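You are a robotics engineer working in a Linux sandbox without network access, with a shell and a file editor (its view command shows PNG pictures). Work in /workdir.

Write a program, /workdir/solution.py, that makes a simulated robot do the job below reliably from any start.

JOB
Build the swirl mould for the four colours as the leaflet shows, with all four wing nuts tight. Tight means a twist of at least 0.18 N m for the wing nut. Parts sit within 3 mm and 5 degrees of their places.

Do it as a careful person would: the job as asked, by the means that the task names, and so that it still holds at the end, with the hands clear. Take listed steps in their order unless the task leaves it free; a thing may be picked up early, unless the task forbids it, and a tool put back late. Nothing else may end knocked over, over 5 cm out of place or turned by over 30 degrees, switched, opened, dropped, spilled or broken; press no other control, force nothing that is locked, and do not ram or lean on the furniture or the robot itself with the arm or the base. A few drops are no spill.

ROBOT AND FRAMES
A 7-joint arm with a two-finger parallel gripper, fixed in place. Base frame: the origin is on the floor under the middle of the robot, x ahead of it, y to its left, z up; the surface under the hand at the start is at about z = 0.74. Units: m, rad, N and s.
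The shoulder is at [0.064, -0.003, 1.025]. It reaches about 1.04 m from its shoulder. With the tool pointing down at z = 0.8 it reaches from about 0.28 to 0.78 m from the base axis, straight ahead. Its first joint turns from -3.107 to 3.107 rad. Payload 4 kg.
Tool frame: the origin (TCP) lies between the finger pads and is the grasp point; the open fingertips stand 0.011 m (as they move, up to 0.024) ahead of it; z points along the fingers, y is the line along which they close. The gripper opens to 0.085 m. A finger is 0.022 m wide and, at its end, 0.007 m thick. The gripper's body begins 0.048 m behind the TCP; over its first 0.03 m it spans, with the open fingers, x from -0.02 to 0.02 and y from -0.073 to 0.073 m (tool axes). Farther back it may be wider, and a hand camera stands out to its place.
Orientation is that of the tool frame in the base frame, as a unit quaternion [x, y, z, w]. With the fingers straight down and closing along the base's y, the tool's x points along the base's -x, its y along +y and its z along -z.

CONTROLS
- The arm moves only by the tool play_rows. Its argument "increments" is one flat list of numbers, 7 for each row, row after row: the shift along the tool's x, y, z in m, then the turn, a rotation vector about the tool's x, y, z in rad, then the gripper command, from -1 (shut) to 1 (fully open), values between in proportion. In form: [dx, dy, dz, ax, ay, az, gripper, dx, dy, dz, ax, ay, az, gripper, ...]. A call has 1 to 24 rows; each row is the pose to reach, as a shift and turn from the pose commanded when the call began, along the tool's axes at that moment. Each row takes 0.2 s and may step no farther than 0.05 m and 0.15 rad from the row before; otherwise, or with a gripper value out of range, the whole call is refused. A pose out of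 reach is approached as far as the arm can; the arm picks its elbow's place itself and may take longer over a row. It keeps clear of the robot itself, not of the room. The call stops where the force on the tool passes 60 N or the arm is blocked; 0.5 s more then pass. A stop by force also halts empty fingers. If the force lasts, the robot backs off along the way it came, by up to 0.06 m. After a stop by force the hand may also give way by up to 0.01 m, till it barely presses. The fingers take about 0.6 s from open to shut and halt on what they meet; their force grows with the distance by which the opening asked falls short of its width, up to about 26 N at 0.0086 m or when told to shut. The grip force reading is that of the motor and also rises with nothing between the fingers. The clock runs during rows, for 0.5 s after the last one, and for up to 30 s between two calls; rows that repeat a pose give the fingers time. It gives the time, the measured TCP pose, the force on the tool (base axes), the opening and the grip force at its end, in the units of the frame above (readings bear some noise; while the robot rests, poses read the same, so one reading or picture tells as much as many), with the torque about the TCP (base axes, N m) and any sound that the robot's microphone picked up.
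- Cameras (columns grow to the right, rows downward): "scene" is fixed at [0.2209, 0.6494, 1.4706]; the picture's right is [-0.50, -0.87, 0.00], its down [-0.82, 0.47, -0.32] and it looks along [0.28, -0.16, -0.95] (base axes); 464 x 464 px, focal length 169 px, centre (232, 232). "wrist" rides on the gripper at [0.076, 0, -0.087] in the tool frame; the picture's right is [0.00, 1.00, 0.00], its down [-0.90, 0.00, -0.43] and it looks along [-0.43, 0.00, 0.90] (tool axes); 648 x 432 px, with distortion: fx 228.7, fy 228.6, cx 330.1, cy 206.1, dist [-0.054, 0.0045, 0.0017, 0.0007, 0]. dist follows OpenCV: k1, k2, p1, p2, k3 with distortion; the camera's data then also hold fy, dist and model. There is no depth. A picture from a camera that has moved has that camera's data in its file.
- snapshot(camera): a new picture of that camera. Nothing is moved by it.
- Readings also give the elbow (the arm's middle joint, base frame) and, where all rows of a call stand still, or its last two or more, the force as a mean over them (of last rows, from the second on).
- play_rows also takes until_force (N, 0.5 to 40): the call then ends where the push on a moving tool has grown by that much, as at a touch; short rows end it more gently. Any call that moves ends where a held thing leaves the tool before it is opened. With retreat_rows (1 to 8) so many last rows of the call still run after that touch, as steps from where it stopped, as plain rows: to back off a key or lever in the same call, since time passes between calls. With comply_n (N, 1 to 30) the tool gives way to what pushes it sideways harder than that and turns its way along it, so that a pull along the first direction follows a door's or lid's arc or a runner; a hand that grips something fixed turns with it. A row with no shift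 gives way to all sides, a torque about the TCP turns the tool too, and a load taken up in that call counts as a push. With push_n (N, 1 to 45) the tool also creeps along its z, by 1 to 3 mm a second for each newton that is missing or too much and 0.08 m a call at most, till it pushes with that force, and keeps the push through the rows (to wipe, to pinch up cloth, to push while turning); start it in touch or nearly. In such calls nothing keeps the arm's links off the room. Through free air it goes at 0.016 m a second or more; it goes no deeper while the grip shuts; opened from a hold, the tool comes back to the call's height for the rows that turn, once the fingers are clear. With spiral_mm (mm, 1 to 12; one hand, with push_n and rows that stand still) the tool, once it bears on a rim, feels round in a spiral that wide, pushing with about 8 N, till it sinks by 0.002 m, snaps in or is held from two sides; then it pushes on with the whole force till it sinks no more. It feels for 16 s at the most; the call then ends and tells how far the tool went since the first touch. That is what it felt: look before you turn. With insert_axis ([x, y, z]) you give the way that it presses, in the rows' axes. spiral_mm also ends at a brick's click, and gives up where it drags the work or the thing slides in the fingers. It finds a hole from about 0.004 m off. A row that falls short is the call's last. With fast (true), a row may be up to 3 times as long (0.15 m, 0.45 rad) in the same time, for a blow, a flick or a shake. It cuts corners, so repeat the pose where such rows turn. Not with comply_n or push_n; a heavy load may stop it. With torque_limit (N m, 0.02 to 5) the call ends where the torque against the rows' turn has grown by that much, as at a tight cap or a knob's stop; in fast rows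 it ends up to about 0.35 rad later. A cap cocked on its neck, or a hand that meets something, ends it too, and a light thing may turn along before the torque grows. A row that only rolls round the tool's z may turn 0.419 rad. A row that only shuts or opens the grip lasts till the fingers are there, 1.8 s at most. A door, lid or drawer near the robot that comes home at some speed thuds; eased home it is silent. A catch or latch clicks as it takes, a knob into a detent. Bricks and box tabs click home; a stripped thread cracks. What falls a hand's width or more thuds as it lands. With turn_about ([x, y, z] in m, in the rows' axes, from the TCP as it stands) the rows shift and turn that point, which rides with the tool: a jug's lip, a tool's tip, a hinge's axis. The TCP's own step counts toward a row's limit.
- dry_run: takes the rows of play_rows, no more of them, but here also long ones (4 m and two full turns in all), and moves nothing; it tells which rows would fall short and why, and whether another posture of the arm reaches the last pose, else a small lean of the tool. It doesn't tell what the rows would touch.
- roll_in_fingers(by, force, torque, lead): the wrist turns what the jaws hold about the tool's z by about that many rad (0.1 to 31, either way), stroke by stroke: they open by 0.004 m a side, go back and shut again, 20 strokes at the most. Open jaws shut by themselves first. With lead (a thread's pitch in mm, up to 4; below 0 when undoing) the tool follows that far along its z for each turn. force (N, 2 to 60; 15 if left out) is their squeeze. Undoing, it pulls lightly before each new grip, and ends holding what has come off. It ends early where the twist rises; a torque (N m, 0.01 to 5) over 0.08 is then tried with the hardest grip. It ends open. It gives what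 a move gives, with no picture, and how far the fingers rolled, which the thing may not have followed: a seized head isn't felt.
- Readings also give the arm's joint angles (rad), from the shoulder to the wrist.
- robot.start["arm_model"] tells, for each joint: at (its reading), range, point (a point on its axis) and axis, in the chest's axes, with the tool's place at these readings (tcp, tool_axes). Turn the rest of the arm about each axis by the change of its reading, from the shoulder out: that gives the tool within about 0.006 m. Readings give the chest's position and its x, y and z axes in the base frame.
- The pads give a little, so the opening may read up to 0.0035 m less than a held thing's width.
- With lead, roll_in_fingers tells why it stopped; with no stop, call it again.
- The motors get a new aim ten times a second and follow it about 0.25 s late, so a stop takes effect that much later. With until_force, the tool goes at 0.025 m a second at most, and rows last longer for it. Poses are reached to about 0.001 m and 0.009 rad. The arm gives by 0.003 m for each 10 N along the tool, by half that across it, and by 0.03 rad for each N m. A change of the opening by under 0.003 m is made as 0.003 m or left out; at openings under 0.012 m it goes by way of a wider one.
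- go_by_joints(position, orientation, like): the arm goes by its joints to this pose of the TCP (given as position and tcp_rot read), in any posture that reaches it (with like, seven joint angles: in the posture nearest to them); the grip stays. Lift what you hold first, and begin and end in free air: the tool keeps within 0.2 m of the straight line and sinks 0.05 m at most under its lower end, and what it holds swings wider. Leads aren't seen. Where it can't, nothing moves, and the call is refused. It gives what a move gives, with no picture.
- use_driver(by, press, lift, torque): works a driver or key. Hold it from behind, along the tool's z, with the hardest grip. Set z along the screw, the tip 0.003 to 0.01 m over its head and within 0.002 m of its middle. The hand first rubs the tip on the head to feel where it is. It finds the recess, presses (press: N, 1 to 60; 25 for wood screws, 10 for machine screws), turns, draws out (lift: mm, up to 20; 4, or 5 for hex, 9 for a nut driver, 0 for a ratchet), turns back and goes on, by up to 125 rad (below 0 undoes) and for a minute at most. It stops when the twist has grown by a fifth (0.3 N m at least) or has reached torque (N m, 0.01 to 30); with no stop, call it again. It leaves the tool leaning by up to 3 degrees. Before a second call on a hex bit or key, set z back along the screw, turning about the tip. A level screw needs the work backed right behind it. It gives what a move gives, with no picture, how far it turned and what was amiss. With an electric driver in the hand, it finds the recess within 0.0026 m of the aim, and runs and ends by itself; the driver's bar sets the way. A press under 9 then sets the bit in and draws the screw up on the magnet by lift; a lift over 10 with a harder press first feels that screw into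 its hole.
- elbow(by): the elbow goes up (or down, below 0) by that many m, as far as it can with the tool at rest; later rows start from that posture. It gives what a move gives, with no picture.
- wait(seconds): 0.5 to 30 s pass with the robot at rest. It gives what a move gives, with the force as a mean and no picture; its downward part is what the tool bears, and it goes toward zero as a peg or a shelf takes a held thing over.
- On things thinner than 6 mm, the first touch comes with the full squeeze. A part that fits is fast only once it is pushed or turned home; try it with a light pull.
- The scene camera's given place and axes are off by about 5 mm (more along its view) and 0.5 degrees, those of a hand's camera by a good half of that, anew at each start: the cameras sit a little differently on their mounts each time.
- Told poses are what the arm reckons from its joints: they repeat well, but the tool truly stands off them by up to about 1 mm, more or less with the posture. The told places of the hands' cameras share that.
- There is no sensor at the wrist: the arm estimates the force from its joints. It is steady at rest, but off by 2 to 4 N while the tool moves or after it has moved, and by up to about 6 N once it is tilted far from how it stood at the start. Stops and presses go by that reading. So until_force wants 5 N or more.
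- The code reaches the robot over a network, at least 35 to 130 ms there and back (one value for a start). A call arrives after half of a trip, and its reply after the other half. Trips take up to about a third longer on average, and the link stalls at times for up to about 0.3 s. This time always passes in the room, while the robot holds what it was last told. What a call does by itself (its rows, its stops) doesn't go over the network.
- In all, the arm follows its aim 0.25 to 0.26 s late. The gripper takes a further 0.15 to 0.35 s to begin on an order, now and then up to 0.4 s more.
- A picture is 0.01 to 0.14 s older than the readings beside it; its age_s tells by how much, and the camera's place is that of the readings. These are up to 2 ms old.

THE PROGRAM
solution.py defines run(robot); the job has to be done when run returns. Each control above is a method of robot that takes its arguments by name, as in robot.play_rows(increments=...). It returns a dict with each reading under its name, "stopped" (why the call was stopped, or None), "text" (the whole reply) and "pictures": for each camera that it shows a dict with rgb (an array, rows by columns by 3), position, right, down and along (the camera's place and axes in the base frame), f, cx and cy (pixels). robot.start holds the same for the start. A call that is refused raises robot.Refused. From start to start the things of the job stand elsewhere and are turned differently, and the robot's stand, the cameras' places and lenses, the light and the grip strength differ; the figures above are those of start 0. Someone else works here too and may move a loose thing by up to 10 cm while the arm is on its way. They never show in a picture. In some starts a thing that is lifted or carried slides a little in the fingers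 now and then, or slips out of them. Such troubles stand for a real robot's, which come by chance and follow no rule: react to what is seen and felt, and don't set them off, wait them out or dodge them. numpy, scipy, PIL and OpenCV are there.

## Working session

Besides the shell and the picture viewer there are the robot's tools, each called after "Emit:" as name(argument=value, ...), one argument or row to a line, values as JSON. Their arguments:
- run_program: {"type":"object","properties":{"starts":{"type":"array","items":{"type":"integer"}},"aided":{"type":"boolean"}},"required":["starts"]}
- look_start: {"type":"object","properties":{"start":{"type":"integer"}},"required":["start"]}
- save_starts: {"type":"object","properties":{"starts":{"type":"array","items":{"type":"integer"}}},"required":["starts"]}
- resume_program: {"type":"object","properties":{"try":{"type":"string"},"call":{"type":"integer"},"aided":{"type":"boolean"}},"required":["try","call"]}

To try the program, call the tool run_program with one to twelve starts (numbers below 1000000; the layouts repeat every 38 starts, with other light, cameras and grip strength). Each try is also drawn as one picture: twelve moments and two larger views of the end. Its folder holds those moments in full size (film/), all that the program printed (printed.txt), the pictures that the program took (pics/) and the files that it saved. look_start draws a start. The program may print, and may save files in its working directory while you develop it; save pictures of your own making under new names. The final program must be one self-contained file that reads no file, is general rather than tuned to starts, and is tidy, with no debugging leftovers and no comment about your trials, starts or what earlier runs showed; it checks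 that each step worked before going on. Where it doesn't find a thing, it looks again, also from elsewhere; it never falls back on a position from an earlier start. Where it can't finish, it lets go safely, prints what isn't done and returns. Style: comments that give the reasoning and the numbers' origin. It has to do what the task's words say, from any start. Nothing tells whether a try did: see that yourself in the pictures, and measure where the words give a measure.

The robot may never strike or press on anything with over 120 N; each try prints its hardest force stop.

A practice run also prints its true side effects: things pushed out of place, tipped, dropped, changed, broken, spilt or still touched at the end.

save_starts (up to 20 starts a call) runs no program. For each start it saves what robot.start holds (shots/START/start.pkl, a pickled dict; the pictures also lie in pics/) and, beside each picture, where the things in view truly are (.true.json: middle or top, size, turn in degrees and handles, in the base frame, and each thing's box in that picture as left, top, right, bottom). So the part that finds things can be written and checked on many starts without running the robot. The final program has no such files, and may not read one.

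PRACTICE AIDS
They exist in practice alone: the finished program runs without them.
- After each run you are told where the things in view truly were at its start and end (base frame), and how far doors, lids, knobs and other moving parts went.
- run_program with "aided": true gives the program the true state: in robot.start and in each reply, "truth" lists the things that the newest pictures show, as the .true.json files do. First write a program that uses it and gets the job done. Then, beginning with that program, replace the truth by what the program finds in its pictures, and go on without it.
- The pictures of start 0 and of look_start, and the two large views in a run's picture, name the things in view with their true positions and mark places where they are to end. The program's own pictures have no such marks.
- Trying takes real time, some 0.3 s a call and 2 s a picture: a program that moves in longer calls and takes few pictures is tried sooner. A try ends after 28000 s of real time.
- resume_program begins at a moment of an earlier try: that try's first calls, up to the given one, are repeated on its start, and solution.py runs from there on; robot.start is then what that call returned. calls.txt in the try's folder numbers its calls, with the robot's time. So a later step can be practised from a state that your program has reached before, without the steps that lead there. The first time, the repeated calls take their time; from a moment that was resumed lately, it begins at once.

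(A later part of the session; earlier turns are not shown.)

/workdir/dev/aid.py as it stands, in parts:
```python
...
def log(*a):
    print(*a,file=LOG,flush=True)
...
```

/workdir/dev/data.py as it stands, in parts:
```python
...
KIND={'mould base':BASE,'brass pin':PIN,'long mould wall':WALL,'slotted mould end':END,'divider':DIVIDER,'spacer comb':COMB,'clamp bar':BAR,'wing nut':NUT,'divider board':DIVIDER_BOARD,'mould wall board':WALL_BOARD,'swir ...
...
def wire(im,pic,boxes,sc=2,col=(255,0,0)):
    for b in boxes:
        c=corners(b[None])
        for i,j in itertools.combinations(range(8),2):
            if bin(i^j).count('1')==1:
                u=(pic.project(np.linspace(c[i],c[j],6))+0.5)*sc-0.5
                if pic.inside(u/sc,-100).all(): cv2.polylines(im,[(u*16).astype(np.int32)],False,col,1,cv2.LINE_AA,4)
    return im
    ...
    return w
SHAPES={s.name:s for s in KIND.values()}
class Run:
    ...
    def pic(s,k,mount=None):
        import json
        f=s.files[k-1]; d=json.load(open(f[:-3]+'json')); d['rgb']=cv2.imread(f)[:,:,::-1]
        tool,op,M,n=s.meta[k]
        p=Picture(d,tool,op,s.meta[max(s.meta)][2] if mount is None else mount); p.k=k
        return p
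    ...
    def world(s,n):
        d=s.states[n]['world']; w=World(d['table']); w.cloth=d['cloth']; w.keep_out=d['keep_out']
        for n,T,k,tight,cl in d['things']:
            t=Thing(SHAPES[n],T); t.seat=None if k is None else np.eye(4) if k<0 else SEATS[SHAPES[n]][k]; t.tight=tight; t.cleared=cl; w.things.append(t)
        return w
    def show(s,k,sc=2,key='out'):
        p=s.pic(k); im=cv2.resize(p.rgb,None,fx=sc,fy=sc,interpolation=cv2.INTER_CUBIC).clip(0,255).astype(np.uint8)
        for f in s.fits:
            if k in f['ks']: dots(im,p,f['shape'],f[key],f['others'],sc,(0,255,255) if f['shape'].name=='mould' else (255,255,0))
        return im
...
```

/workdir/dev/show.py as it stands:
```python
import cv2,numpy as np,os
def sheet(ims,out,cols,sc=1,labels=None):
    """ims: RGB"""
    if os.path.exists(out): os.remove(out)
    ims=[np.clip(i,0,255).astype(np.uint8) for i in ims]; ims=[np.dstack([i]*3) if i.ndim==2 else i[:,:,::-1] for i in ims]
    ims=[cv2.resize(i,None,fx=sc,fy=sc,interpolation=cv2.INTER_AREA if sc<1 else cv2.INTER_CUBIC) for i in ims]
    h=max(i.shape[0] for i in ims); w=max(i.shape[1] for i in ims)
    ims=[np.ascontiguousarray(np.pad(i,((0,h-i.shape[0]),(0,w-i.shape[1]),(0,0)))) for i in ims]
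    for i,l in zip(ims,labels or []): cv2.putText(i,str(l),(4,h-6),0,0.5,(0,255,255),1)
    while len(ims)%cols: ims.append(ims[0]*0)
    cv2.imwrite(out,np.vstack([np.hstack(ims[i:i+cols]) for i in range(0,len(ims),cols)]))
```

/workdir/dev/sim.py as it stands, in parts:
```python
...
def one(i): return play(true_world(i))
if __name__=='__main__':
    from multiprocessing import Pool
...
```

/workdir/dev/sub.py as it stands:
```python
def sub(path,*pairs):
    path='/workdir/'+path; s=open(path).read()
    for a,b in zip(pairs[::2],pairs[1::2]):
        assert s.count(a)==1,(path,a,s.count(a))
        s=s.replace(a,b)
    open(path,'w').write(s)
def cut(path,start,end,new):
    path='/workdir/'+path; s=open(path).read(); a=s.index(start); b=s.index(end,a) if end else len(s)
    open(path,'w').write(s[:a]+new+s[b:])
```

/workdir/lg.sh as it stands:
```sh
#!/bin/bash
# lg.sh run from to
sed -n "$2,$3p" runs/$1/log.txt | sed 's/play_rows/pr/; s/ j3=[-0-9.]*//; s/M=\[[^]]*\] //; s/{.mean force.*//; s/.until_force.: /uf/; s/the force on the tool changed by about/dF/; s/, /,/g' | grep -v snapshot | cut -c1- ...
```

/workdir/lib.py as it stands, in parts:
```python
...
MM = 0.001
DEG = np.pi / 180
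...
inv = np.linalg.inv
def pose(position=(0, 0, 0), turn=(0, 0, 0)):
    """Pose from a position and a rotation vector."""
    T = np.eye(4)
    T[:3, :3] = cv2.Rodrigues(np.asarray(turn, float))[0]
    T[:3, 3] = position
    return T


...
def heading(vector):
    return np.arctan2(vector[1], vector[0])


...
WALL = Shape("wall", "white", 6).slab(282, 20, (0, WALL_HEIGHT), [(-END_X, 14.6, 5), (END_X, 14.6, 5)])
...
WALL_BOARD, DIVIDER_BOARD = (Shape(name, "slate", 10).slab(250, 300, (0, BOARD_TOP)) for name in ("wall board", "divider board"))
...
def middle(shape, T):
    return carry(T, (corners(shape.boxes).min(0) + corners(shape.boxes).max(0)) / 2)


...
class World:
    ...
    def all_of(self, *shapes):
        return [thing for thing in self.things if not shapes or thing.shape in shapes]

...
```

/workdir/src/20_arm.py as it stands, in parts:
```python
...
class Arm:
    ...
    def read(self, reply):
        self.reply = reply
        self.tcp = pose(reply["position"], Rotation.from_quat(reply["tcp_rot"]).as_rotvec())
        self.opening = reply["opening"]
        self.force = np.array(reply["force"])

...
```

Emit:
run_program(
  starts=[41,49,52,55],
  aided=true,
)

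```text
start 41: the program ran to its end; ended at 1783 s after 1161 calls; force stops 0; side effects: none; picture: runs/023_start41/film.png
truly, at the start (base frame, m): mould base middle [0.532, 0.408, 0.796], turned -41.0 degrees; long mould wall middle [0.132, 0.693, 0.781], turned -84.0 degrees; long mould wall middle [0.206, 0.564, 0.783], turned 50.0 degrees; slotted mould end middle [0.208, 0.465, 0.783], turned 50.0 degrees; slotted mould end middle [0.304, 0.581, 0.783], turned 50.0 degrees; divider middle [0.677, 0.095, 0.796], turned 45.0 degrees; divider middle [0.704, 0.068, 0.796], turned -135.0 degrees; divider middle [0.731, 0.041, 0.796], turned 45.0 degrees; spacer comb middle [0.355, 0.282, 0.754], turned -77.0 degrees; clamp bar middle [0.641, 0.23, 0.76], turned -45.0 degrees; clamp bar middle [0.687, 0.184, 0.76], turned -45.0 degrees; wing nut middle [0.79, -0.021, 0.747], turned 75.0 degrees; wing nut middle [0.598, 0.115, 0.755], turned 100.0 degrees; wing nut middle [0.846, 0.076, 0.747], turned -116.0 degrees; wing nut middle [0.492, 0.195, 0.747], turned 137.0 degrees; divider board middle [0.658, 0.114, 0.753], turned -45.0 degrees
truly, at the end (base frame, m): mould base middle [0.522, 0.399, 0.796], turned -44.0 degrees; long mould wall middle [0.558, 0.436, 0.795], turned 136.0 degrees; long mould wall middle [0.485, 0.362, 0.795], turned -44.0 degrees; slotted mould end middle [0.443, 0.477, 0.795], turned -135.0 degrees; slotted mould end middle [0.602, 0.323, 0.795], turned 45.0 degrees; divider middle [0.677, 0.095, 0.796], turned 45.0 degrees; divider middle [0.012, 0.572, 0.749], turned 10.0 degrees; divider middle [0.731, 0.041, 0.796], turned 45.0 degrees; spacer comb middle [0.355, 0.282, 0.754], turned -77.0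 degrees; clamp bar middle [-0.045, 0.591, 0.744], turned 45.0 degrees; clamp bar middle [0.687, 0.184, 0.76], turned -45.0 degrees; wing nut middle [0.598, 0.115, 0.755], turned 100.0 degrees; wing nut middle [0.492, 0.195, 0.747], turned 137.0 degrees; mould wall board middle [0.229, 0.545, 0.756], turned -40.0 degrees
Looking again, since the divider does not go in.
Looking again, since the divider does not go in.
Looking again, since the divider does not go in.
Looking again, since the divider does not go in.
Looking again, since the divider does not go in.
Looking again, since the divider does not go in.
Looking again, since the divider does not go in.
Giving up, since the divider does not go in.
Not done: 3 divider(s) to put in, 1 comb(s) to put in, 2 bar(s) to put in, 4 nut(s) to put in.

start 49: the program ran to its end; ended at 548 s after 235 calls; force stops 0; side effects: none; picture: runs/023_start49/film.png
truly, at the start (base frame, m): mould base middle [0.555, 0.466, 0.796], turned -44.0 degrees; brass pin middle [0.23, 0.418, 0.798], turned -46.0 degrees; brass pin middle [0.273, 0.46, 0.798], turned -46.0 degrees; long mould wall middle [0.155, 0.713, 0.75], turned 44.0 degrees; long mould wall middle [0.225, 0.588, 0.783], turned 44.0 degrees; slotted mould end middle [0.216, 0.489, 0.783], turned 44.0 degrees; slotted mould end middle [0.324, 0.593, 0.783], turned 44.0 degrees; divider middle [0.705, 0.132, 0.796], turned 48.0 degrees; divider middle [0.734, 0.106, 0.796], turned -132.0 degrees; divider middle [0.762, 0.081, 0.796], turned 48.0 degrees; spacer comb middle [0.352, 0.384, 0.754], turned -85.0 degrees; clamp bar middle [0.66, 0.265, 0.76], turned -42.0 degrees; clamp bar middle [0.709, 0.222, 0.76], turned -42.0 degrees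; wing nut middle [0.426, 0.253, 0.747], turned -146.0 degrees; wing nut middle [0.664, 0.132, 0.755], turned -145.0 degrees; wing nut middle [0.41, 0.172, 0.747], turned -52.0 degrees
truly, at the end (base frame, m): mould base middle [0.555, 0.466, 0.796], turned -44.0 degrees; brass pin middle [0.23, 0.418, 0.798], turned -46.0 degrees; brass pin middle [0.273, 0.46, 0.798], turned -46.0 degrees; long mould wall middle [0.155, 0.713, 0.75], turned 44.0 degrees; long mould wall middle [0.248, 0.565, 0.777], turned 44.0 degrees; slotted mould end middle [0.221, 0.484, 0.784], turned 44.0 degrees; slotted mould end middle [0.328, 0.589, 0.784], turned 44.0 degrees; divider middle [0.705, 0.132, 0.796], turned 48.0 degrees; divider middle [0.734, 0.106, 0.796], turned -132.0 degrees; divider middle [0.762, 0.081, 0.796], turned 48.0 degrees; spacer comb middle [0.162, 0.6, 0.762], turned 23.0 degrees; clamp bar middle [0.66, 0.265, 0.76], turned -42.0 degrees; clamp bar middle [0.709, 0.222, 0.76], turned -42.0 degrees; wing nut middle [0.664, 0.132, 0.755], turned -145.0 degrees; wing nut middle [0.527, 0.254, 0.747], turned -102.0 degrees; mould wall board middle [0.246, 0.566, 0.756], turned -46.0 degrees
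Looking again, since the arm did not get where it should (it fell short).
Looking again, since the arm did not get where it should (it fell short).
Looking again, since the comb has moved in the fingers.
Looking again, since the comb has moved in the fingers.
Looking again, since the comb has moved in the fingers.
Looking again, since the comb has moved in the fingers.
Looking again, since the comb has moved in the fingers.
Giving up, since the comb has moved in the fingers.
Not done: 2 wall(s) to put in, 2 pin(s) to put in, 2 end(s) to put in, 3 divider(s) to put in, 1 comb(s) to put in, 2 bar(s) to put in, 4 nut(s) to put in.

start 52: the program ran to its end; ended at 4068 s after 2199 calls; force stops 0; side effects: none; picture: runs/023_start52/film.png
truly, at the start (base frame, m): mould base middle [0.506, 0.49, 0.796], turned 41.0 degrees; brass pin middle [0.28, 0.529, 0.798], turned -51.0 degrees; long mould wall middle [0.139, 0.705, 0.783], turned 61.0 degrees; long mould wall middle [0.244, 0.661, 0.783], turned 39.0 degrees; slotted mould end middle [0.226, 0.563, 0.783], turned 39.0 degrees; slotted mould end middle [0.343, 0.657, 0.783], turned 39.0 degrees; divider middle [0.716, 0.21, 0.796], turned 47.0 degrees; divider middle [0.743, 0.184, 0.796], turned -133.0 degrees; divider middle [0.771, 0.158, 0.796], turned 47.0 degrees; spacer comb middle [0.341, 0.584, 0.762], turned -134.0 degrees; clamp bar middle [0.674, 0.345, 0.76], turned -43.0 degrees; clamp bar middle [0.722, 0.3, 0.76], turned -43.0 degrees; wing nut middle [0.64, 0.213, 0.758], turned -48.0 degrees; wing nut middle [0.536, 0.178, 0.755], turned 82.0 degrees; wing nut middle [0.328, 0.383, 0.747], turned 170.0 degrees; divider board middle [0.696, 0.229, 0.753], turned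 -43.0 degrees
truly, at the end (base frame, m): mould base middle [0.436, 0.411, 0.796], turned -4.0 degrees; brass pin middle [0.44, 0.463, 0.798], turned -66.0 degrees; brass pin middle [0.432, 0.359, 0.798], turned -160.0 degrees; long mould wall middle [0.432, 0.359, 0.795], turned -4.0 degrees; long mould wall middle [0.44, 0.463, 0.795], turned 176.0 degrees; slotted mould end middle [0.326, 0.419, 0.795], turned -95.0 degrees; slotted mould end middle [0.546, 0.402, 0.795], turned 85.0 degrees; divider middle [0.437, 0.431, 0.808], turned 176.0 degrees; divider middle [0.434, 0.39, 0.808], turned 176.0 degrees; divider middle [0.437, 0.411, 0.808], turned -4.0 degrees; spacer comb middle [0.436, 0.411, 0.828], turned -95.0 degrees; clamp bar middle [0.562, 0.402, 0.834], turned -5.0 degrees; clamp bar middle [0.31, 0.421, 0.834], turned -5.0 degrees; wing nut middle [0.474, 0.245, 0.747], turned 178.0 degrees; wing nut middle [0.383, 0.309, 0.747], turned 83.0 degrees; wing nut middle [0.493, 0.298, 0.746], turned -81.0 degrees
Looking again, since the arm did not get where it should (stopped in row 5: the held thing left the tool; the commanded pose is now the measured one).
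Looking again, since the arm did not get where it should (stopped in row 12: the held thing left the tool; the commanded pose is now the measured one).
Looking again, since the arm did not get where it should (stopped in row 4: the held thing left the tool; the commanded pose is now the measured one).
Looking again, since the arm did not get where it should (stopped in row 4: the held thing left the tool; the commanded pose is now the measured one).
Looking again, since the fingers met something on their way to the nut.
Looking again, since the arm did not get where it should (stopped in row 4: the held thing left the tool; the commanded pose is now the measured one).
Looking again, since the arm did not get where it should (stopped in row 21: the held thing left the tool; the commanded pose is now the measured one).
Giving up, since the arm did not get where it should (stopped in row 4: the held thing left the tool; the commanded pose is now the measured one).
Not done: 3 nut(s) to put in.

start 55: the program ran to its end; ended at 1801 s after 1292 calls; force stops 0; side effects: none; picture: runs/023_start55/film.png
truly, at the start (base frame, m): mould base middle [0.551, 0.303, 0.796], turned -179.0 degrees; brass pin middle [0.258, 0.337, 0.798], turned -48.0 degrees; brass pin middle [0.302, 0.377, 0.798], turned -48.0 degrees; long mould wall middle [0.23, 0.57, 0.783], turned -133.0 degrees; long mould wall middle [0.259, 0.507, 0.783], turned 42.0 degrees; slotted mould end middle [0.247, 0.408, 0.783], turned 42.0 degrees; slotted mould end middle [0.359, 0.508, 0.783], turned 42.0 degrees; divider middle [0.748, 0.024, 0.796], turned 45.0 degrees; divider middle [0.775, -0.003, 0.796], turned -135.0 degrees; divider middle [0.802, -0.03, 0.796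], turned 45.0 degrees; spacer comb middle [0.395, 0.46, 0.762], turned 42.0 degrees; clamp bar middle [0.711, 0.16, 0.76], turned -45.0 degrees; clamp bar middle [0.757, 0.114, 0.76], turned -45.0 degrees; wing nut middle [0.504, 0.066, 0.747], turned 151.0 degrees; wing nut middle [0.592, -0.047, 0.747], turned -111.0 degrees; wing nut middle [0.454, 0.109, 0.747], turned -97.0 degrees
truly, at the end (base frame, m): mould base middle [0.529, 0.215, 0.796], turned 149.0 degrees; long mould wall middle [0.556, 0.26, 0.795], turned 149.0 degrees; long mould wall middle [0.501, 0.17, 0.795], turned -31.0 degrees; slotted mould end middle [0.433, 0.271, 0.795], turned -121.0 degrees; slotted mould end middle [0.622, 0.157, 0.795], turned 59.0 degrees; divider middle [0.244, 0.643, 0.748], turned -17.0 degrees; divider middle [0.518, 0.196, 0.808], turned -31.0 degrees; divider middle [0.812, -0.042, 0.796], turned 48.0 degrees; spacer comb middle [0.395, 0.46, 0.762], turned 42.0 degrees; clamp bar middle [0.712, 0.145, 0.76], turned -42.0 degrees; clamp bar middle [0.76, 0.101, 0.76], turned -42.0 degrees; wing nut middle [0.504, 0.066, 0.747], turned 151.0 degrees; wing nut middle [0.596, -0.058, 0.748], turned -168.0 degrees; wing nut middle [0.454, 0.109, 0.747], turned -97.0 degrees; mould wall board middle [0.28, 0.484, 0.756], turned -48.0 degrees
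Looking again, since the arm did not get where it should (stopped in row 4: the held thing left the tool; the commanded pose is now the measured one).
Looking again, since the divider does not go in.
Looking again, since the divider does not go in.
Looking again, since the divider does not go in.
Looking again, since the divider does not go in.
Looking again, since the divider does not go in.
Looking again, since the divider does not go in.
Looking again, since the divider does not go in.
Looking again, since the divider does not go in.
Looking again, since the divider does not go in.
Giving up, since the arm did not get where it should (stopped in row 8: the held thing left the tool; the commanded pose is now the measured one).
Not done: 2 divider(s) to put in, 1 comb(s) to put in, 2 bar(s) to put in, 4 nut(s) to put in.
```

```bash
cd /workdir; for s in 41 49; do echo "--- $s"; grep -n '^===' runs/023_start$s/log.txt | grep -v -e STEP -e ROUND -e BACK | cut -c1-130 | head -32; done
```

```text
--- 41
34:=== STOCK complete
42:=== holds bar 278 err=[-0.7, 0.5, 0.0] tilt 0/0 yaw -45.0/44.9
43:=== take bar lean 20 20 w 0.03 open 0.052 0.052 cost 1.1
51:=== set_down [-45.1, 590.7, 740.0] [0.0, 0.0, -45.0]
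71:=== holds wall 25 err=[-0.7, -0.2, 0.0] tilt 0/0 yaw 50.0/50.5
72:=== take wall lean 0 0 w 0.02 open 0.042 0.042 cost 0.0
110:=== haul [0.014 0.074]
111:=== take wall lean 0 0 w 0.02 open 0.042 0.042 cost 0.0
136:=== holds wall 19 err=[-0.1, -0.9, -0.0] tilt 3/3 yaw -84.0/-84.1
137:=== take wall lean 8 10 w 0.02 open 0.042 0.042 cost 0.06
183:=== holds pin 120 err=[1.1, -1.1, 0.0] tilt 0/0 yaw -40.0/-90.3
184:=== take pin lean 0 0 w 0.01 open 0.032 0.032 cost 0.0
234:=== holds pin 118 err=[0.1, 0.6, 0.0] tilt 0/0 yaw -40.0/-150.5
235:=== take pin lean 0 0 w 0.01 open 0.032 0.032 cost 0.05
295:=== holds end 33 err=[-0.7, -0.3, 0.0] tilt 0/0 yaw 50.0/50.5
296:=== take end lean 0 0 w 0.012 open 0.034 0.034 cost 0.0
349:=== holds end 47 err=[0.2, -0.1, 0.0] tilt 0/0 yaw 50.0/50.4
350:=== take end lean 10 10 w 0.012 open 0.034 0.034 cost 0.4
405:=== holds divider 36 err=[-0.4, -0.6, 0.0] tilt 0/0 yaw -135.0/-135.0
406:=== take divider lean 0 0 w 0.003 open 0.025 0.025 cost 0.0
618:=== TROUBLE the divider does not go in
654:=== STOCK complete
853:=== TROUBLE the divider does not go in
888:=== STOCK complete
1075:=== TROUBLE the divider does not go in
1110:=== STOCK complete
1301:=== TROUBLE the divider does not go in
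1337:=== STOCK complete
1535:=== TROUBLE the divider does not go in
1570:=== STOCK complete
1761:=== TROUBLE the divider does not go in
1797:=== STOCK complete
--- 49
34:=== STOCK wall:1 nut:3
42:=== holds comb 100 err=[-0.3, -0.3, 0.0] tilt 0/0 yaw -85.0/94.6
43:=== take comb lean 0 27 w 0.022 open 0.044 0.044 cost 0.65
52:=== set_down [128.1, 533.2, 753.0] [-23.0, 17.7, -73.5]
54:=== TROUBLE the arm did not get where it should (it fell short)
59:=== TROUBLE the arm did not get where it should (it fell short)
90:=== STOCK wall:1 end:1
95:=== TROUBLE the comb has moved in the fingers
129:=== STOCK wall:1
134:=== TROUBLE the comb has moved in the fingers
165:=== STOCK wall:1
170:=== TROUBLE the comb has moved in the fingers
203:=== STOCK wall:1 end:1
208:=== TROUBLE the comb has moved in the fingers
240:=== STOCK wall:1 end:1
245:=== TROUBLE the comb has moved in the fingers
278:=== STOCK wall:1 end:1
283:=== TROUBLE the comb has moved in the fingers
```

```bash
cd /workdir; ./lg.sh 023_start41 406 462 125; cd dev; cat > tmp.py <<'E'
from data import *
r=Run('023_start41')
import re
L=open('../runs/023_start41/log.txt').read().split('\n')[406:462]
ks=sorted({int(m) for l in L for m in re.findall(r' p(\d+) n=',l)}); print(ks)
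cv2.imwrite('/tmp/a.png',np.hstack([r.show(k,2)[:,330:1000] for k in ks[2:4]])[:,:,::-1])
for t in r.truth[ks[2]]:
    if t['name'] in('divider','slotted mould end','mould base'): print(t['name'],t['centre'],t['yaw'],t['tilt'])
E
OMP_NUM_THREADS=1 python tmp.py
```

```text
=== take divider lean 0 0 w 0.003 open 0.025 0.025 cost 0.0
#214 pr 11  t=394.3 p=[0.6627,0.0259,0.9055] F=[-0.1,1.4,-0.5] op=0.0252 ff=0.1  
   fit divider p71 n=78 s=1.00 d=[-0.8,0.1,-0.0] [0.0,0.0,-0.0]
#216 pr 1  t=395.1 p=[0.6632,0.0274,0.8794] F=[-0.6,1.2,-2.2] op=0.0252 ff=0.1  
#217 pr 6 {uf7} t=397.1 p=[0.6627,0.0272,0.845] F=[-0.3,4.7,-2.9] op=0.0252 ff=0.0  
#218 pr 5  t=399.1 p=[0.6627,0.0272,0.8453] F=[-0.3,4.5,-2.6] op=0.0027 ff=28.5  
#219 pr 4  t=400.5 p=[0.6637,0.0273,0.8809] F=[-0.2,1.4,-1.9] op=0.0027 ff=27.8  
#220 pr 21  t=405.2 p=[0.5491,0.3432,0.9502] F=[-0.8,1.1,0.3] op=0.0027 ff=27.8  
#221 elbow 0 {'by': 0.2} t=406.5 p=[0.5481,0.3435,0.9502] F=[0.6,1.9,-1.1] op=0.0027 ff=28.1  {'out of reach,approached as fa
   fit divider p72 n=61 s=0.77 d=[-0.1,-0.0,-0.1] [-0.0,0.0,-0.0]
   fit divider p72 n=61 s=0.80 d=[1.0,-0.0,-2.3] [-0.0,-0.8,-0.0]
   fit mould p72 n=553 s=0.75 d=[0.3,0.2,-0.0] [0.0,-0.0,-0.0]
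   fit mould p72 n=553 s=0.76 d=[0.3,0.2,-0.0] [0.0,-0.0,-0.0]
   fit end p72 n=150 s=0.67 d=[0.4,-0.2,-0.0] [-0.0,-0.0,-0.1]
   fit end p72 n=24 s=0.38 d=[-0.2,0.3,-0.0] [0.0,0.0,-0.0]
#223 pr 1  t=407.4 p=[0.5499,0.3424,0.9355] F=[-0.6,-0.3,-2.2] op=0.0027 ff=27.7  
   fit divider p73 n=63 s=0.81 d=[-0.0,-0.1,-0.1] [-0.1,-0.0,0.0]
   fit divider p73 n=63 s=0.84 d=[1.5,-0.1,-2.6] [-0.0,-1.4,-0.0]
   fit mould p73 n=488 s=0.77 d=[-0.2,-0.1,0.2] [0.0,-0.0,0.1]
   fit mould p73 n=488 s=0.78 d=[-0.2,-0.1,0.2] [0.0,-0.0,0.1]
   fit end p73 n=135 s=0.72 d=[0.5,-0.3,0.0] [-0.0,-0.0,-0.0]
   fit end p73 n=0 s=0.00 d=[0.0,-0.0,0.0] [-0.0,0.0,-0.0]
#225 pr 1  t=408.4 p=[0.5508,0.3421,0.9362] F=[-0.2,1.3,-2.4] op=0.0027 ff=28.6  
   fit divider p74 n=63 s=0.86 d=[0.1,-0.1,-0.0] [-0.0,-0.0,0.0]
   fit divider p74 n=63 s=0.94 d=[1.6,-0.1,-2.4] [-0.0,-1.4,0.0]
   fit mould p74 n=503 s=0.72 d=[0.1,-0.2,0.0] [0.0,-0.0,-0.1]
   fit mould p74 n=503 s=0.73 d=[0.1,-0.2,0.0] [0.0,-0.0,-0.1]
   fit end p74 n=131 s=0.63 d=[0.3,-0.3,-0.0] [-0.0,-0.0,-0.0]
   fit end p74 n=33 s=0.45 d=[-0.6,0.2,-0.0] [0.0,0.0,-0.0]
#227 pr 1  t=409.3 p=[0.5495,0.3405,0.9381] F=[0.1,2.1,-2.1] op=0.0027 ff=27.7  
   fit divider p75 n=63 s=0.94 d=[-0.0,-0.0,-0.1] [-0.0,-0.0,-0.0]
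   fit divider p75 n=63 s=0.95 d=[2.5,-0.1,-1.9] [-0.1,-1.6,0.0]
   fit mould p75 n=531 s=0.75 d=[-0.5,-0.2,0.1] [0.0,0.0,0.1]
   fit mould p75 n=531 s=0.74 d=[-0.5,-0.2,0.1] [0.0,0.0,0.1]
   fit end p75 n=126 s=0.60 d=[0.4,-0.3,0.0] [0.0,-0.0,-0.0]
   fit end p75 n=48 s=0.58 d=[-0.3,0.2,0.0] [0.0,0.0,-0.1]
#229 pr 1  t=410.2 p=[0.5496,0.3406,0.9383] F=[0.2,2.2,-2.0] op=0.0027 ff=27.9  
#230 pr 3 {uf7} t=411.4 p=[0.5498,0.3407,0.9221] F=[-1.4,3.1,-1.0] op=0.0027 ff=27.7  
   fit divider p76 n=63 s=0.92 d=[0.1,-0.0,-0.0] [-0.0,-0.0,-0.0]
   fit divider p76 n=63 s=0.95 d=[1.6,-0.1,-2.3] [-0.0,-1.3,0.0]
#232 pr 2  t=412.5 p=[0.5498,0.3407,0.9416] F=[-1.2,2.3,-2.8] op=0.0027 ff=28.0  
   fit divider p77 n=65 s=0.97 d=[-0.1,-0.1,-0.1] [-0.1,-0.0,-0.0]
   fit divider p77 n=65 s=0.98 d=[0.9,-0.1,-1.7] [-0.1,-0.9,-0.0]
   fit mould p77 n=547 s=0.74 d=[0.4,0.3,0.1] [0.0,-0.0,-0.0]
   fit mould p77 n=547 s=0.74 d=[0.4,0.3,0.1] [0.0,-0.0,-0.0]
   fit end p77 n=132 s=0.71 d=[0.4,-0.3,-0.0] [-0.0,0.0,0.0]
   fit end p77 n=53 s=0.47 d=[-0.5,0.2,0.0] [0.0,0.0,-0.1]
#234 pr 1  t=413.4 p=[0.5505,0.3411,0.9385] F=[-2.0,1.4,-2.0] op=0.0027 ff=28.1  
   fit divider p78 n=65 s=0.95 d=[0.0,-0.1,-0.0] [-0.0,-0.0,-0.0]Traceback (most recent call last):
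  File "/workdir/dev/tmp.py", line 2, in <module>
    r=Run('023_start41')
  File "/workdir/dev/data.py", line 96, in __init__
    sh=SHAPES[r[2]] if isinstance(r[2],str) else Shape('mould','grey',0)
       ~~~~~~^^^^^^
KeyError: 'grooves'
```

View /tmp/a.png

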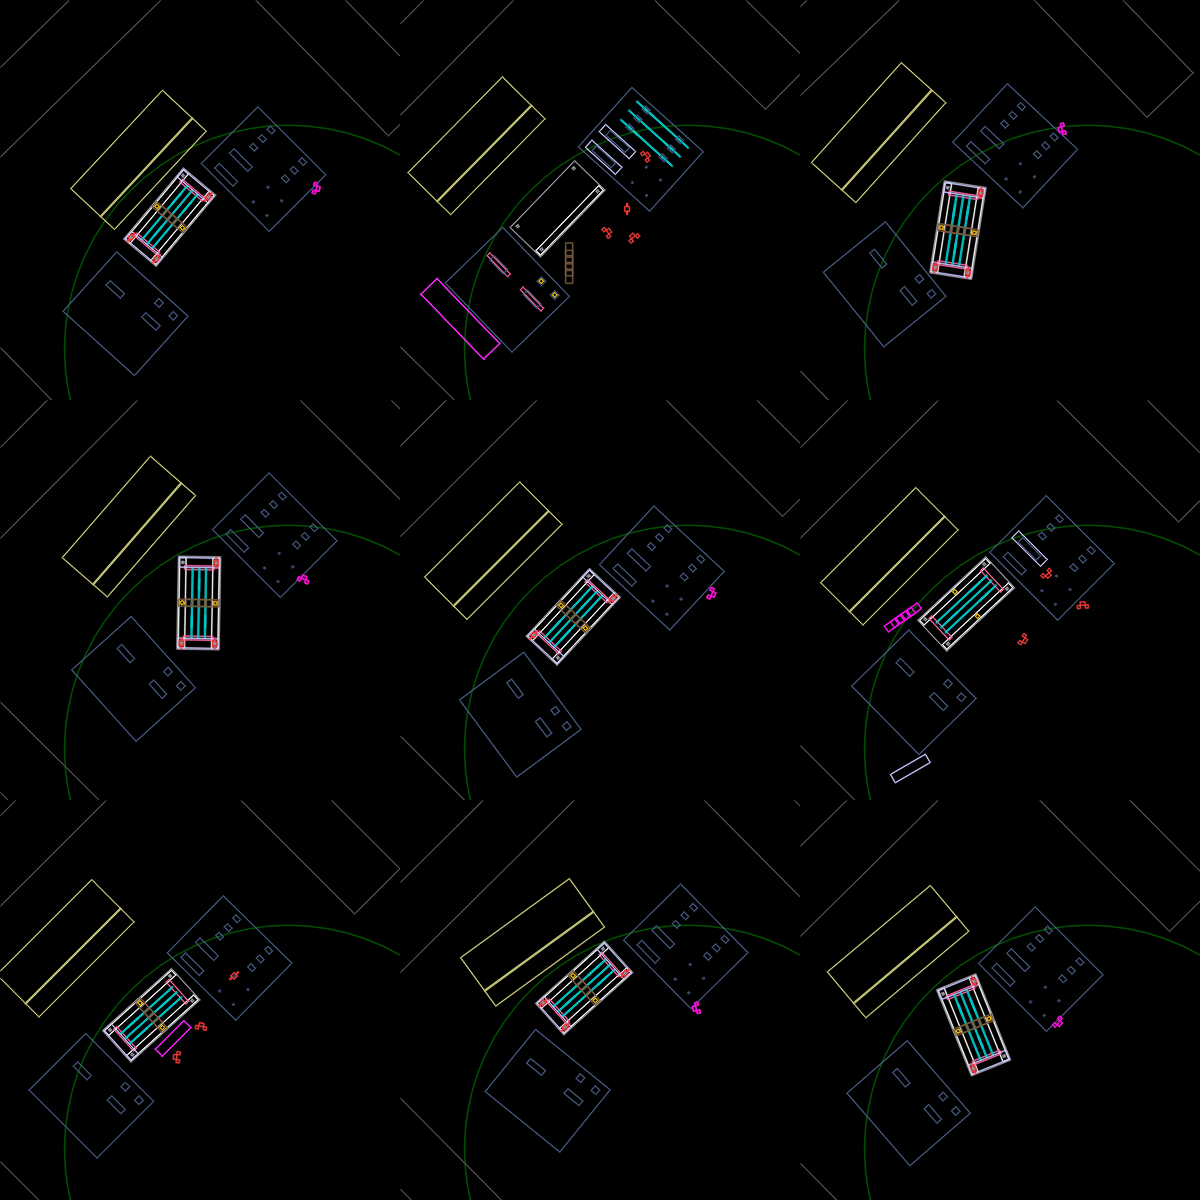

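```bash
cd /workdir/dev; python - <<'E'
from sub import *
sub('dev/data.py',"SHAPES={s.name:s for s in KIND.values()}","SHAPES={s.name:s for s in KIND.values()}; SHAPES['grooves']=WALL.grooves")
E
cat > slides.py <<'E'
from data import *
def episodes(r):
    """runs of pictures in which one part is held: (shape,[(k,prior,fits)])"""
    out=[]; last=None
    for f in r.fits:
        if f['axes'] is None or f['k']==last: continue
        k=last=f['k']; tool=r.meta[k][0]; g=inv(tool)@f['T']
        if out and out[-1][0] is f['shape'] and not any(x['search']==8 and out[-1][1][-1][0]<x['k']<k for x in r.fits): out[-1][1].append((k,g))
        else: out.append((f['shape'],[(k,g)]))
    return out
def true_off(r,shape,k,g):
    tool=r.meta[k][0]; T=tool@g; m=middle(shape,T)
    c=[x for x in r.truth[k] if KIND.get(x['name']) is shape]
    if not c: return None
    x=min(c,key=lambda x:np.linalg.norm(m-x['centre'])); d=(x['centre']-m)@tool[:3,:3]/MM
    return d,x['tilt'],np.degrees(np.arccos(np.clip(T[2,2],-1,1)))
if __name__=='__main__':
  for name in sys.argv[1:]:
    r=Run(name); print(name)
    for shape,L in episodes(r):
        g0=L[0][1]; o=[(k,true_off(r,shape,k,g0)) for k,_ in L]; o=[(k,x) for k,x in o if x is not None]
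        tilt=lambda x:min(abs(x[1]-x[2]),abs(180-x[1]-x[2]))
        if o and max(max(np.linalg.norm(x[0]),tilt(x)) for _,x in o)>2.2:
            show=[o[0]]
            for e in o[1:]:
                if np.linalg.norm(e[1][0]-show[-1][1][0])>2 or abs(tilt(e[1])-tilt(show[-1][1]))>2: show.append(e)
            print('  ',shape.name,len(o),' '.join(f"p{k}:{np.round(x[0]).astype(int).tolist()}t{tilt(x):.0f}".replace(' ','') for k,x in show[:7]))
E
OMP_NUM_THREADS=1 python slides.py 022_start38 022_start39 022_start40 022_start48 023_start41 023_start49 023_start52 023_start55
```

```text
022_start38
   wall 8 p47:[0,0,2]t1
022_start39
   wall 8 p32:[0,0,3]t0
022_start40
022_start48
023_start41
   pin 5 p47:[1,0,0]t0
   divider 196 p72:[0,0,0]t0 p80:[6,0,-17]t15 p96:[6,0,-20]t18 p118:[6,0,-22]t19 p149:[6,0,-23]t16 p151:[7,0,-26]t18 p162:[6,0,-27]t18
023_start49
   comb 6 p29:[-10,0,-4]t58
023_start52
   nut 1 p141:[0,0,-2]t2
   nut 1 p149:[0,1,-2]t1
   nut 1 p153:[0,0,-1]t5
   nut 1 p157:[-1,0,-2]t5
   nut 1 p161:[0,2,-2]t1
   nut 1 p165:[0,1,-2]t4
   nut 1 p173:[0,0,-2]t5
   nut 1 p177:[0,2,-1]t1
   nut 1 p181:[0,1,-2]t2
   nut 1 p189:[0,1,-1]t4
   nut 1 p193:[0,2,-2]t2
   nut 1 p201:[0,-1,-1]t5
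   nut 1 p221:[-1,0,-1]t5
   nut 1 p225:[-1,0,-1]t5
   nut 1 p229:[0,2,-2]t1
   nut 1 p233:[0,2,-2]t3
   nut 1 p241:[0,1,-1]t3
   nut 1 p245:[-1,2,-2]t0
   nut 1 p272:[0,-1,-2]t3
   nut 1 p280:[0,-2,-2]t1
   nut 1 p311:[-1,0,-2]t4
   nut 1 p319:[1,0,-1]t5
   nut 1 p343:[-1,1,-1]t5
   nut 1 p363:[0,1,-2]t0
   nut 1 p394:[0,0,-1]t4
   nut 1 p402:[3,1,-1]t1
   nut 1 p406:[-1,1,-2]t5
   nut 1 p414:[0,0,-2]t5
   nut 1 p418:[-1,1,-1]t4
   nut 1 p464:[0,0,-1]t5
   nut 1 p506:[1,0,-2]t3
   nut 1 p514:[-1,1,-1]t5
   nut 1 p522:[0,1,-1]t4
023_start55
   divider 53 p85:[2,0,5]t4 p94:[3,0,6]t6 p101:[5,1,7]t6 p105:[6,0,8]t1 p119:[10,0,12]t13 p120:[9,0,12]t5 p123:[11,0,13]t6
   divider 183 p166:[1,0,0]t0 p177:[1,0,-4]t3 p185:[1,0,-2]t1 p199:[-1,0,3]t3 p200:[-2,0,7]t6 p203:[-3,0,9]t8 p206:[-4,1,11]t10
```

```bash
cd /workdir; grep -n '^===' runs/023_start52/log.txt | grep -v -e STEP -e ROUND -e BACK | sed 's/the arm did not get where it should//; s/; the commanded pose.*//' | cut -c1-112 | awk 'NR>26' | head -75
```

```text
682:=== holds bar 278 err=[0.1, 0.7, 0.0] tilt 0/0 yaw -43.0/-133.1
683:=== take bar lean 10 10 w 0.03 open 0.052 0.052 cost 0.29
732:=== holds bar 290 err=[0.5, -0.2, 0.0] tilt 0/0 yaw -43.0/46.9
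733:=== take bar lean 10 10 w 0.03 open 0.052 0.052 cost 0.29
787:=== holds nut 170 err=[-0.1, -0.2, 0.0] tilt 0/0 yaw -48.0/131.7
788:=== take nut lean 0 0 w 0.0346 open 0.0566 0.0566 cost 0.0
828:=== nut s=0.79 n=151 [-0.3, 0.2, 5.0] [0.0, -0.3, 1.1]
840:=== nut s=0.80 n=121 [0.0, -0.1, 6.5] [0.1, 0.0, 0.0]
910:=== nut s=0.69 n=143 [0.1, -0.4, 0.6] [-0.1, -0.2, 145.0]
918:=== holds nut 4 err=[-0.0, 1.0, -1.5] tilt 105/106 yaw 14.0/14.5
919:=== take nut lean 19 0 w 0.0103 open 0.0243 0.0323 cost 1.89
927:=== set_down [134.8, 625.5, 755.3] [0.0, -127.3, 127.3]
945:=== holds nut 110 err=[-0.1, 1.2, -1.0] tilt 90/91 yaw 1.0/-179.2
946:=== take nut lean 1 10 w 0.020800000000000003 open 0.0428 0.0428 cost 1.11
958:=== set_down [134.8, 625.5, 755.3] [90.0, 0.0, 0.0]
974:=== holds nut 26 err=[-0.2, 0.8, -0.5] tilt 117/118 yaw 2.0/1.6
975:=== take nut lean 29 10 w 0.0103 open 0.0323 0.0323 cost 2.37
984:=== set_down [134.8, 625.5, 755.3] [0.0, -127.3, 127.3]
1000:=== holds nut 98 err=[0.1, 0.5, -0.8] tilt 90/87 yaw 0.0/-0.6
1001:=== take nut lean 10 0 w 0.0103 open 0.0323 0.0323 cost 1.09
1010:=== set_down [134.8, 625.5, 755.3] [90.0, 0.0, 0.0]
1026:=== holds nut 94 err=[-0.1, 0.3, -1.2] tilt 90/87 yaw 0.0/-0.3
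1027:=== take nut lean 10 0 w 0.0103 open 0.0323 0.0323 cost 1.09
1036:=== set_down [134.8, 625.5, 755.3] [0.0, -127.3, 127.3]
1052:=== holds nut 94 err=[-0.5, 0.2, -1.3] tilt 90/88 yaw 0.0/-0.2
1053:=== take nut lean 2 10 w 0.020800000000000003 open 0.0428 0.0428 cost 1.1
1065:=== set_down [126.2, 620.5, 755.3] [-52.4, 90.7, -90.7]
1081:=== holds nut 90 err=[-0.4, 1.1, -1.3] tilt 90/90 yaw 61.0/60.4
1082:=== take nut lean 10 0 w 0.0103 open 0.0323 0.0323 cost 1.08
1090:=== set_down [134.8, 625.5, 755.3] [90.0, 0.0, 0.0]
1106:=== holds nut 110 err=[-0.8, 1.4, -0.6] tilt 90/91 yaw 0.0/0.3
1107:=== take nut lean 3 10 w 0.020800000000000003 open 0.0428 0.0428 cost 1.14
1119:=== set_down [134.8, 625.5, 755.3] [90.0, 0.0, 0.0]
1135:=== holds nut 86 err=[0.1, 0.8, -1.1] tilt 90/86 yaw 1.0/0.5
1136:=== take nut lean 10 0 w 0.0103 open 0.0323 0.0323 cost 1.09
1145:=== set_down [134.8, 625.5, 755.3] [0.0, -127.3, 127.3]
1161:=== holds nut 110 err=[0.1, 1.2, -0.4] tilt 90/91 yaw 0.0/180.0
1162:=== take nut lean 2 10 w 0.020800000000000003 open 0.0428 0.0428 cost 1.1
1174:=== set_down [134.8, 625.5, 755.3] [90.0, 0.0, 0.0]
1190:=== holds nut 94 err=[-0.7, 0.7, -1.1] tilt 90/87 yaw -2.0/-2.1
1191:=== take nut lean 3 10 w 0.020800000000000003 open 0.0428 0.0428 cost 1.1
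1203:=== set_down [126.2, 620.5, 755.3] [-52.4, 90.7, -90.7]
1219:=== holds nut 90 err=[-0.5, 0.8, -0.6] tilt 90/90 yaw 61.0/-119.5
1220:=== take nut lean 2 10 w 0.020800000000000003 open 0.0428 0.0428 cost 1.11
1231:=== set_down [126.2, 620.5, 755.3] [-52.4, 90.7, -90.7]
1247:=== holds nut 90 err=[-0.7, 0.1, -1.1] tilt 90/90 yaw 61.0/61.0
1248:=== take nut lean 10 0 w 0.0103 open 0.0323 0.0323 cost 1.09
1256:=== set_down [134.8, 625.5, 755.3] [90.0, 0.0, 0.0]
1272:=== holds nut 94 err=[0.4, 0.2, -1.1] tilt 90/87 yaw 0.0/-0.3
1273:=== take nut lean 3 10 w 0.020800000000000003 open 0.0428 0.0428 cost 1.1
1285:=== set_down [126.2, 620.5, 755.3] [-52.4, 90.7, -90.7]
1301:=== holds nut 86 err=[-0.5, 0.1, -0.6] tilt 90/90 yaw 61.0/-119.5
1302:=== take nut lean 0 10 w 0.020800000000000003 open 0.0428 0.0428 cost 1.09
1313:=== set_down [134.8, 625.5, 755.3] [90.0, 0.0, 0.0]
1329:=== holds nut 94 err=[0.0, 0.1, -0.8] tilt 90/87 yaw -2.0/-1.9
1330:=== take nut lean 10 0 w 0.0103 open 0.0323 0.0323 cost 1.1
1339:=== set_down [134.8, 625.5, 755.3] [0.0, -127.3, 127.3]
1355:=== holds nut 114 err=[-0.3, 1.2, -0.3] tilt 90/91 yaw 0.0/0.3
1356:=== take nut lean 3 10 w 0.020800000000000003 open 0.0428 0.0428 cost 1.12
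1368:=== set_down [134.8, 625.5, 755.3] [90.0, 0.0, 0.0]
1384:=== holds nut 102 err=[-0.2, 0.9, -0.7] tilt 90/91 yaw 1.0/0.9
1385:=== take nut lean 2 10 w 0.020800000000000003 open 0.0428 0.0428 cost 1.1
1397:=== set_down [126.2, 620.5, 755.3] [-52.4, 90.7, -90.7]
1413:=== holds nut 82 err=[-1.1, 0.1, -0.9] tilt 90/90 yaw 60.0/-120.1
1414:=== take nut lean 0 10 w 0.020800000000000003 open 0.0428 0.0428 cost 1.09
1425:=== set_down [134.8, 625.5, 755.3] [90.0, 0.0, 0.0]
1441:=== holds nut 102 err=[-0.3, 0.6, -1.0] tilt 90/89 yaw 1.0/1.3
1442:=== take nut lean 1 10 w 0.020800000000000003 open 0.0428 0.0428 cost 1.1
1454:=== set_down [126.2, 620.5, 755.3] [-52.4, 90.7, -90.7]
1470:=== holds nut 90 err=[-0.6, 0.9, -0.9] tilt 90/90 yaw 63.0/62.2
1471:=== take nut lean 10 0 w 0.0103 open 0.0323 0.0323 cost 1.09
1479:=== set_down [134.8, 625.5, 755.3] [90.0, 0.0, 0.0]
1495:=== holds nut 102 err=[-0.6, 0.7, -0.8] tilt 90/88 yaw 0.0/0.1
1496:=== take nut lean 10 0 w 0.0103 open 0.0323 0.0323 cost 1.09
1505:=== set_down [134.8, 625.5, 755.3] [90.0, 0.0, 0.0]
```

```bash
cd /workdir/dev; sed -n 1000,1012p ../runs/023_start52/log.txt | sed 's/M=\[[^]]*\] //' | cut -c1-150; cat > tmp.py <<'E'
from data import *
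r=Run('023_start52')
print([(t['name'],t['centre'],t['yaw'],t['size']) for t in r.truth[155] if 'nut' in t['name'] or 'board' in t['name']])
n=max(s for s in r.states if s<r.meta[155][3]); w=r.world(n)
b=w.all_of(WALL_BOARD)[0]; print(b.pose[:3,3],heading(b.pose[:3,0])/DEG)
im=[wire(r.show(k,1),r.pic(k),b.boxes,1) for k in (154,155)]
cv2.imwrite('/tmp/a.png',np.hstack(im)[:,:,::-1])
E
OMP_NUM_THREADS=1 python tmp.py
```

```text
=== holds nut 98 err=[0.1, 0.5, -0.8] tilt 90/87 yaw 0.0/-0.6
=== take nut lean 10 0 w 0.0103 open 0.0323 0.0323 cost 1.09
#528 play_rows 24  t=960.7 p=[0.1482, 0.6219, 0.8889] F=[0.3, -1.2, -0.5] op=0.0323 ff=0.0 j3=-0.12  
#529 play_rows 9  t=963.0 p=[0.1518, 0.6232, 0.8409] F=[0.8, -0.5, -0.2] op=0.0323 ff=0.0 j3=-0.031  
#530 snapshot
   fit nut p152 n=110 s=0.77 d=[-0.3, -0.0, -0.1] [-0.0, 0.3, -0.0]
#531 play_rows 1  t=963.9 p=[0.1468, 0.6227, 0.8152] F=[-1.4, -2.7, -0.9] op=0.0323 ff=0.1 j3=-0.033  
#532 play_rows 6 {'until_force': 7} t=965.9 p=[0.1413, 0.6205, 0.7797] F=[-1.0, -1.0, 1.4] op=0.0323 ff=0.1 j3=-0.035  
#533 play_rows 5  t=967.8 p=[0.1413, 0.6207, 0.7804] F=[1.4, -0.3, 3.3] op=0.0105 ff=35.9 j3=-0.035  
#534 play_rows 4  t=969.1 p=[0.1414, 0.6205, 0.8158] F=[1.6, -1.6, -0.8] op=0.0105 ff=35.5 j3=-0.033  
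=== set_down [134.8, 625.5, 755.3] [90.0, 0.0, 0.0]
#535 play_rows 10  t=971.7 p=[0.1342, 0.62, 0.8168] F=[1.2, -1.9, 2.4] op=0.0105 ff=35.5 j3=0.035  
#536 snapshot
[('wing nut', [0.137, 0.615, 0.755], 0.0, [0.035, 0.015, 0.021]), ('mould wall board', [0.263, 0.637, 0.756], -51.0, [0.25, 0.3, 0.033])]
[0.262 0.637 0.739] -51.02099012131528
```

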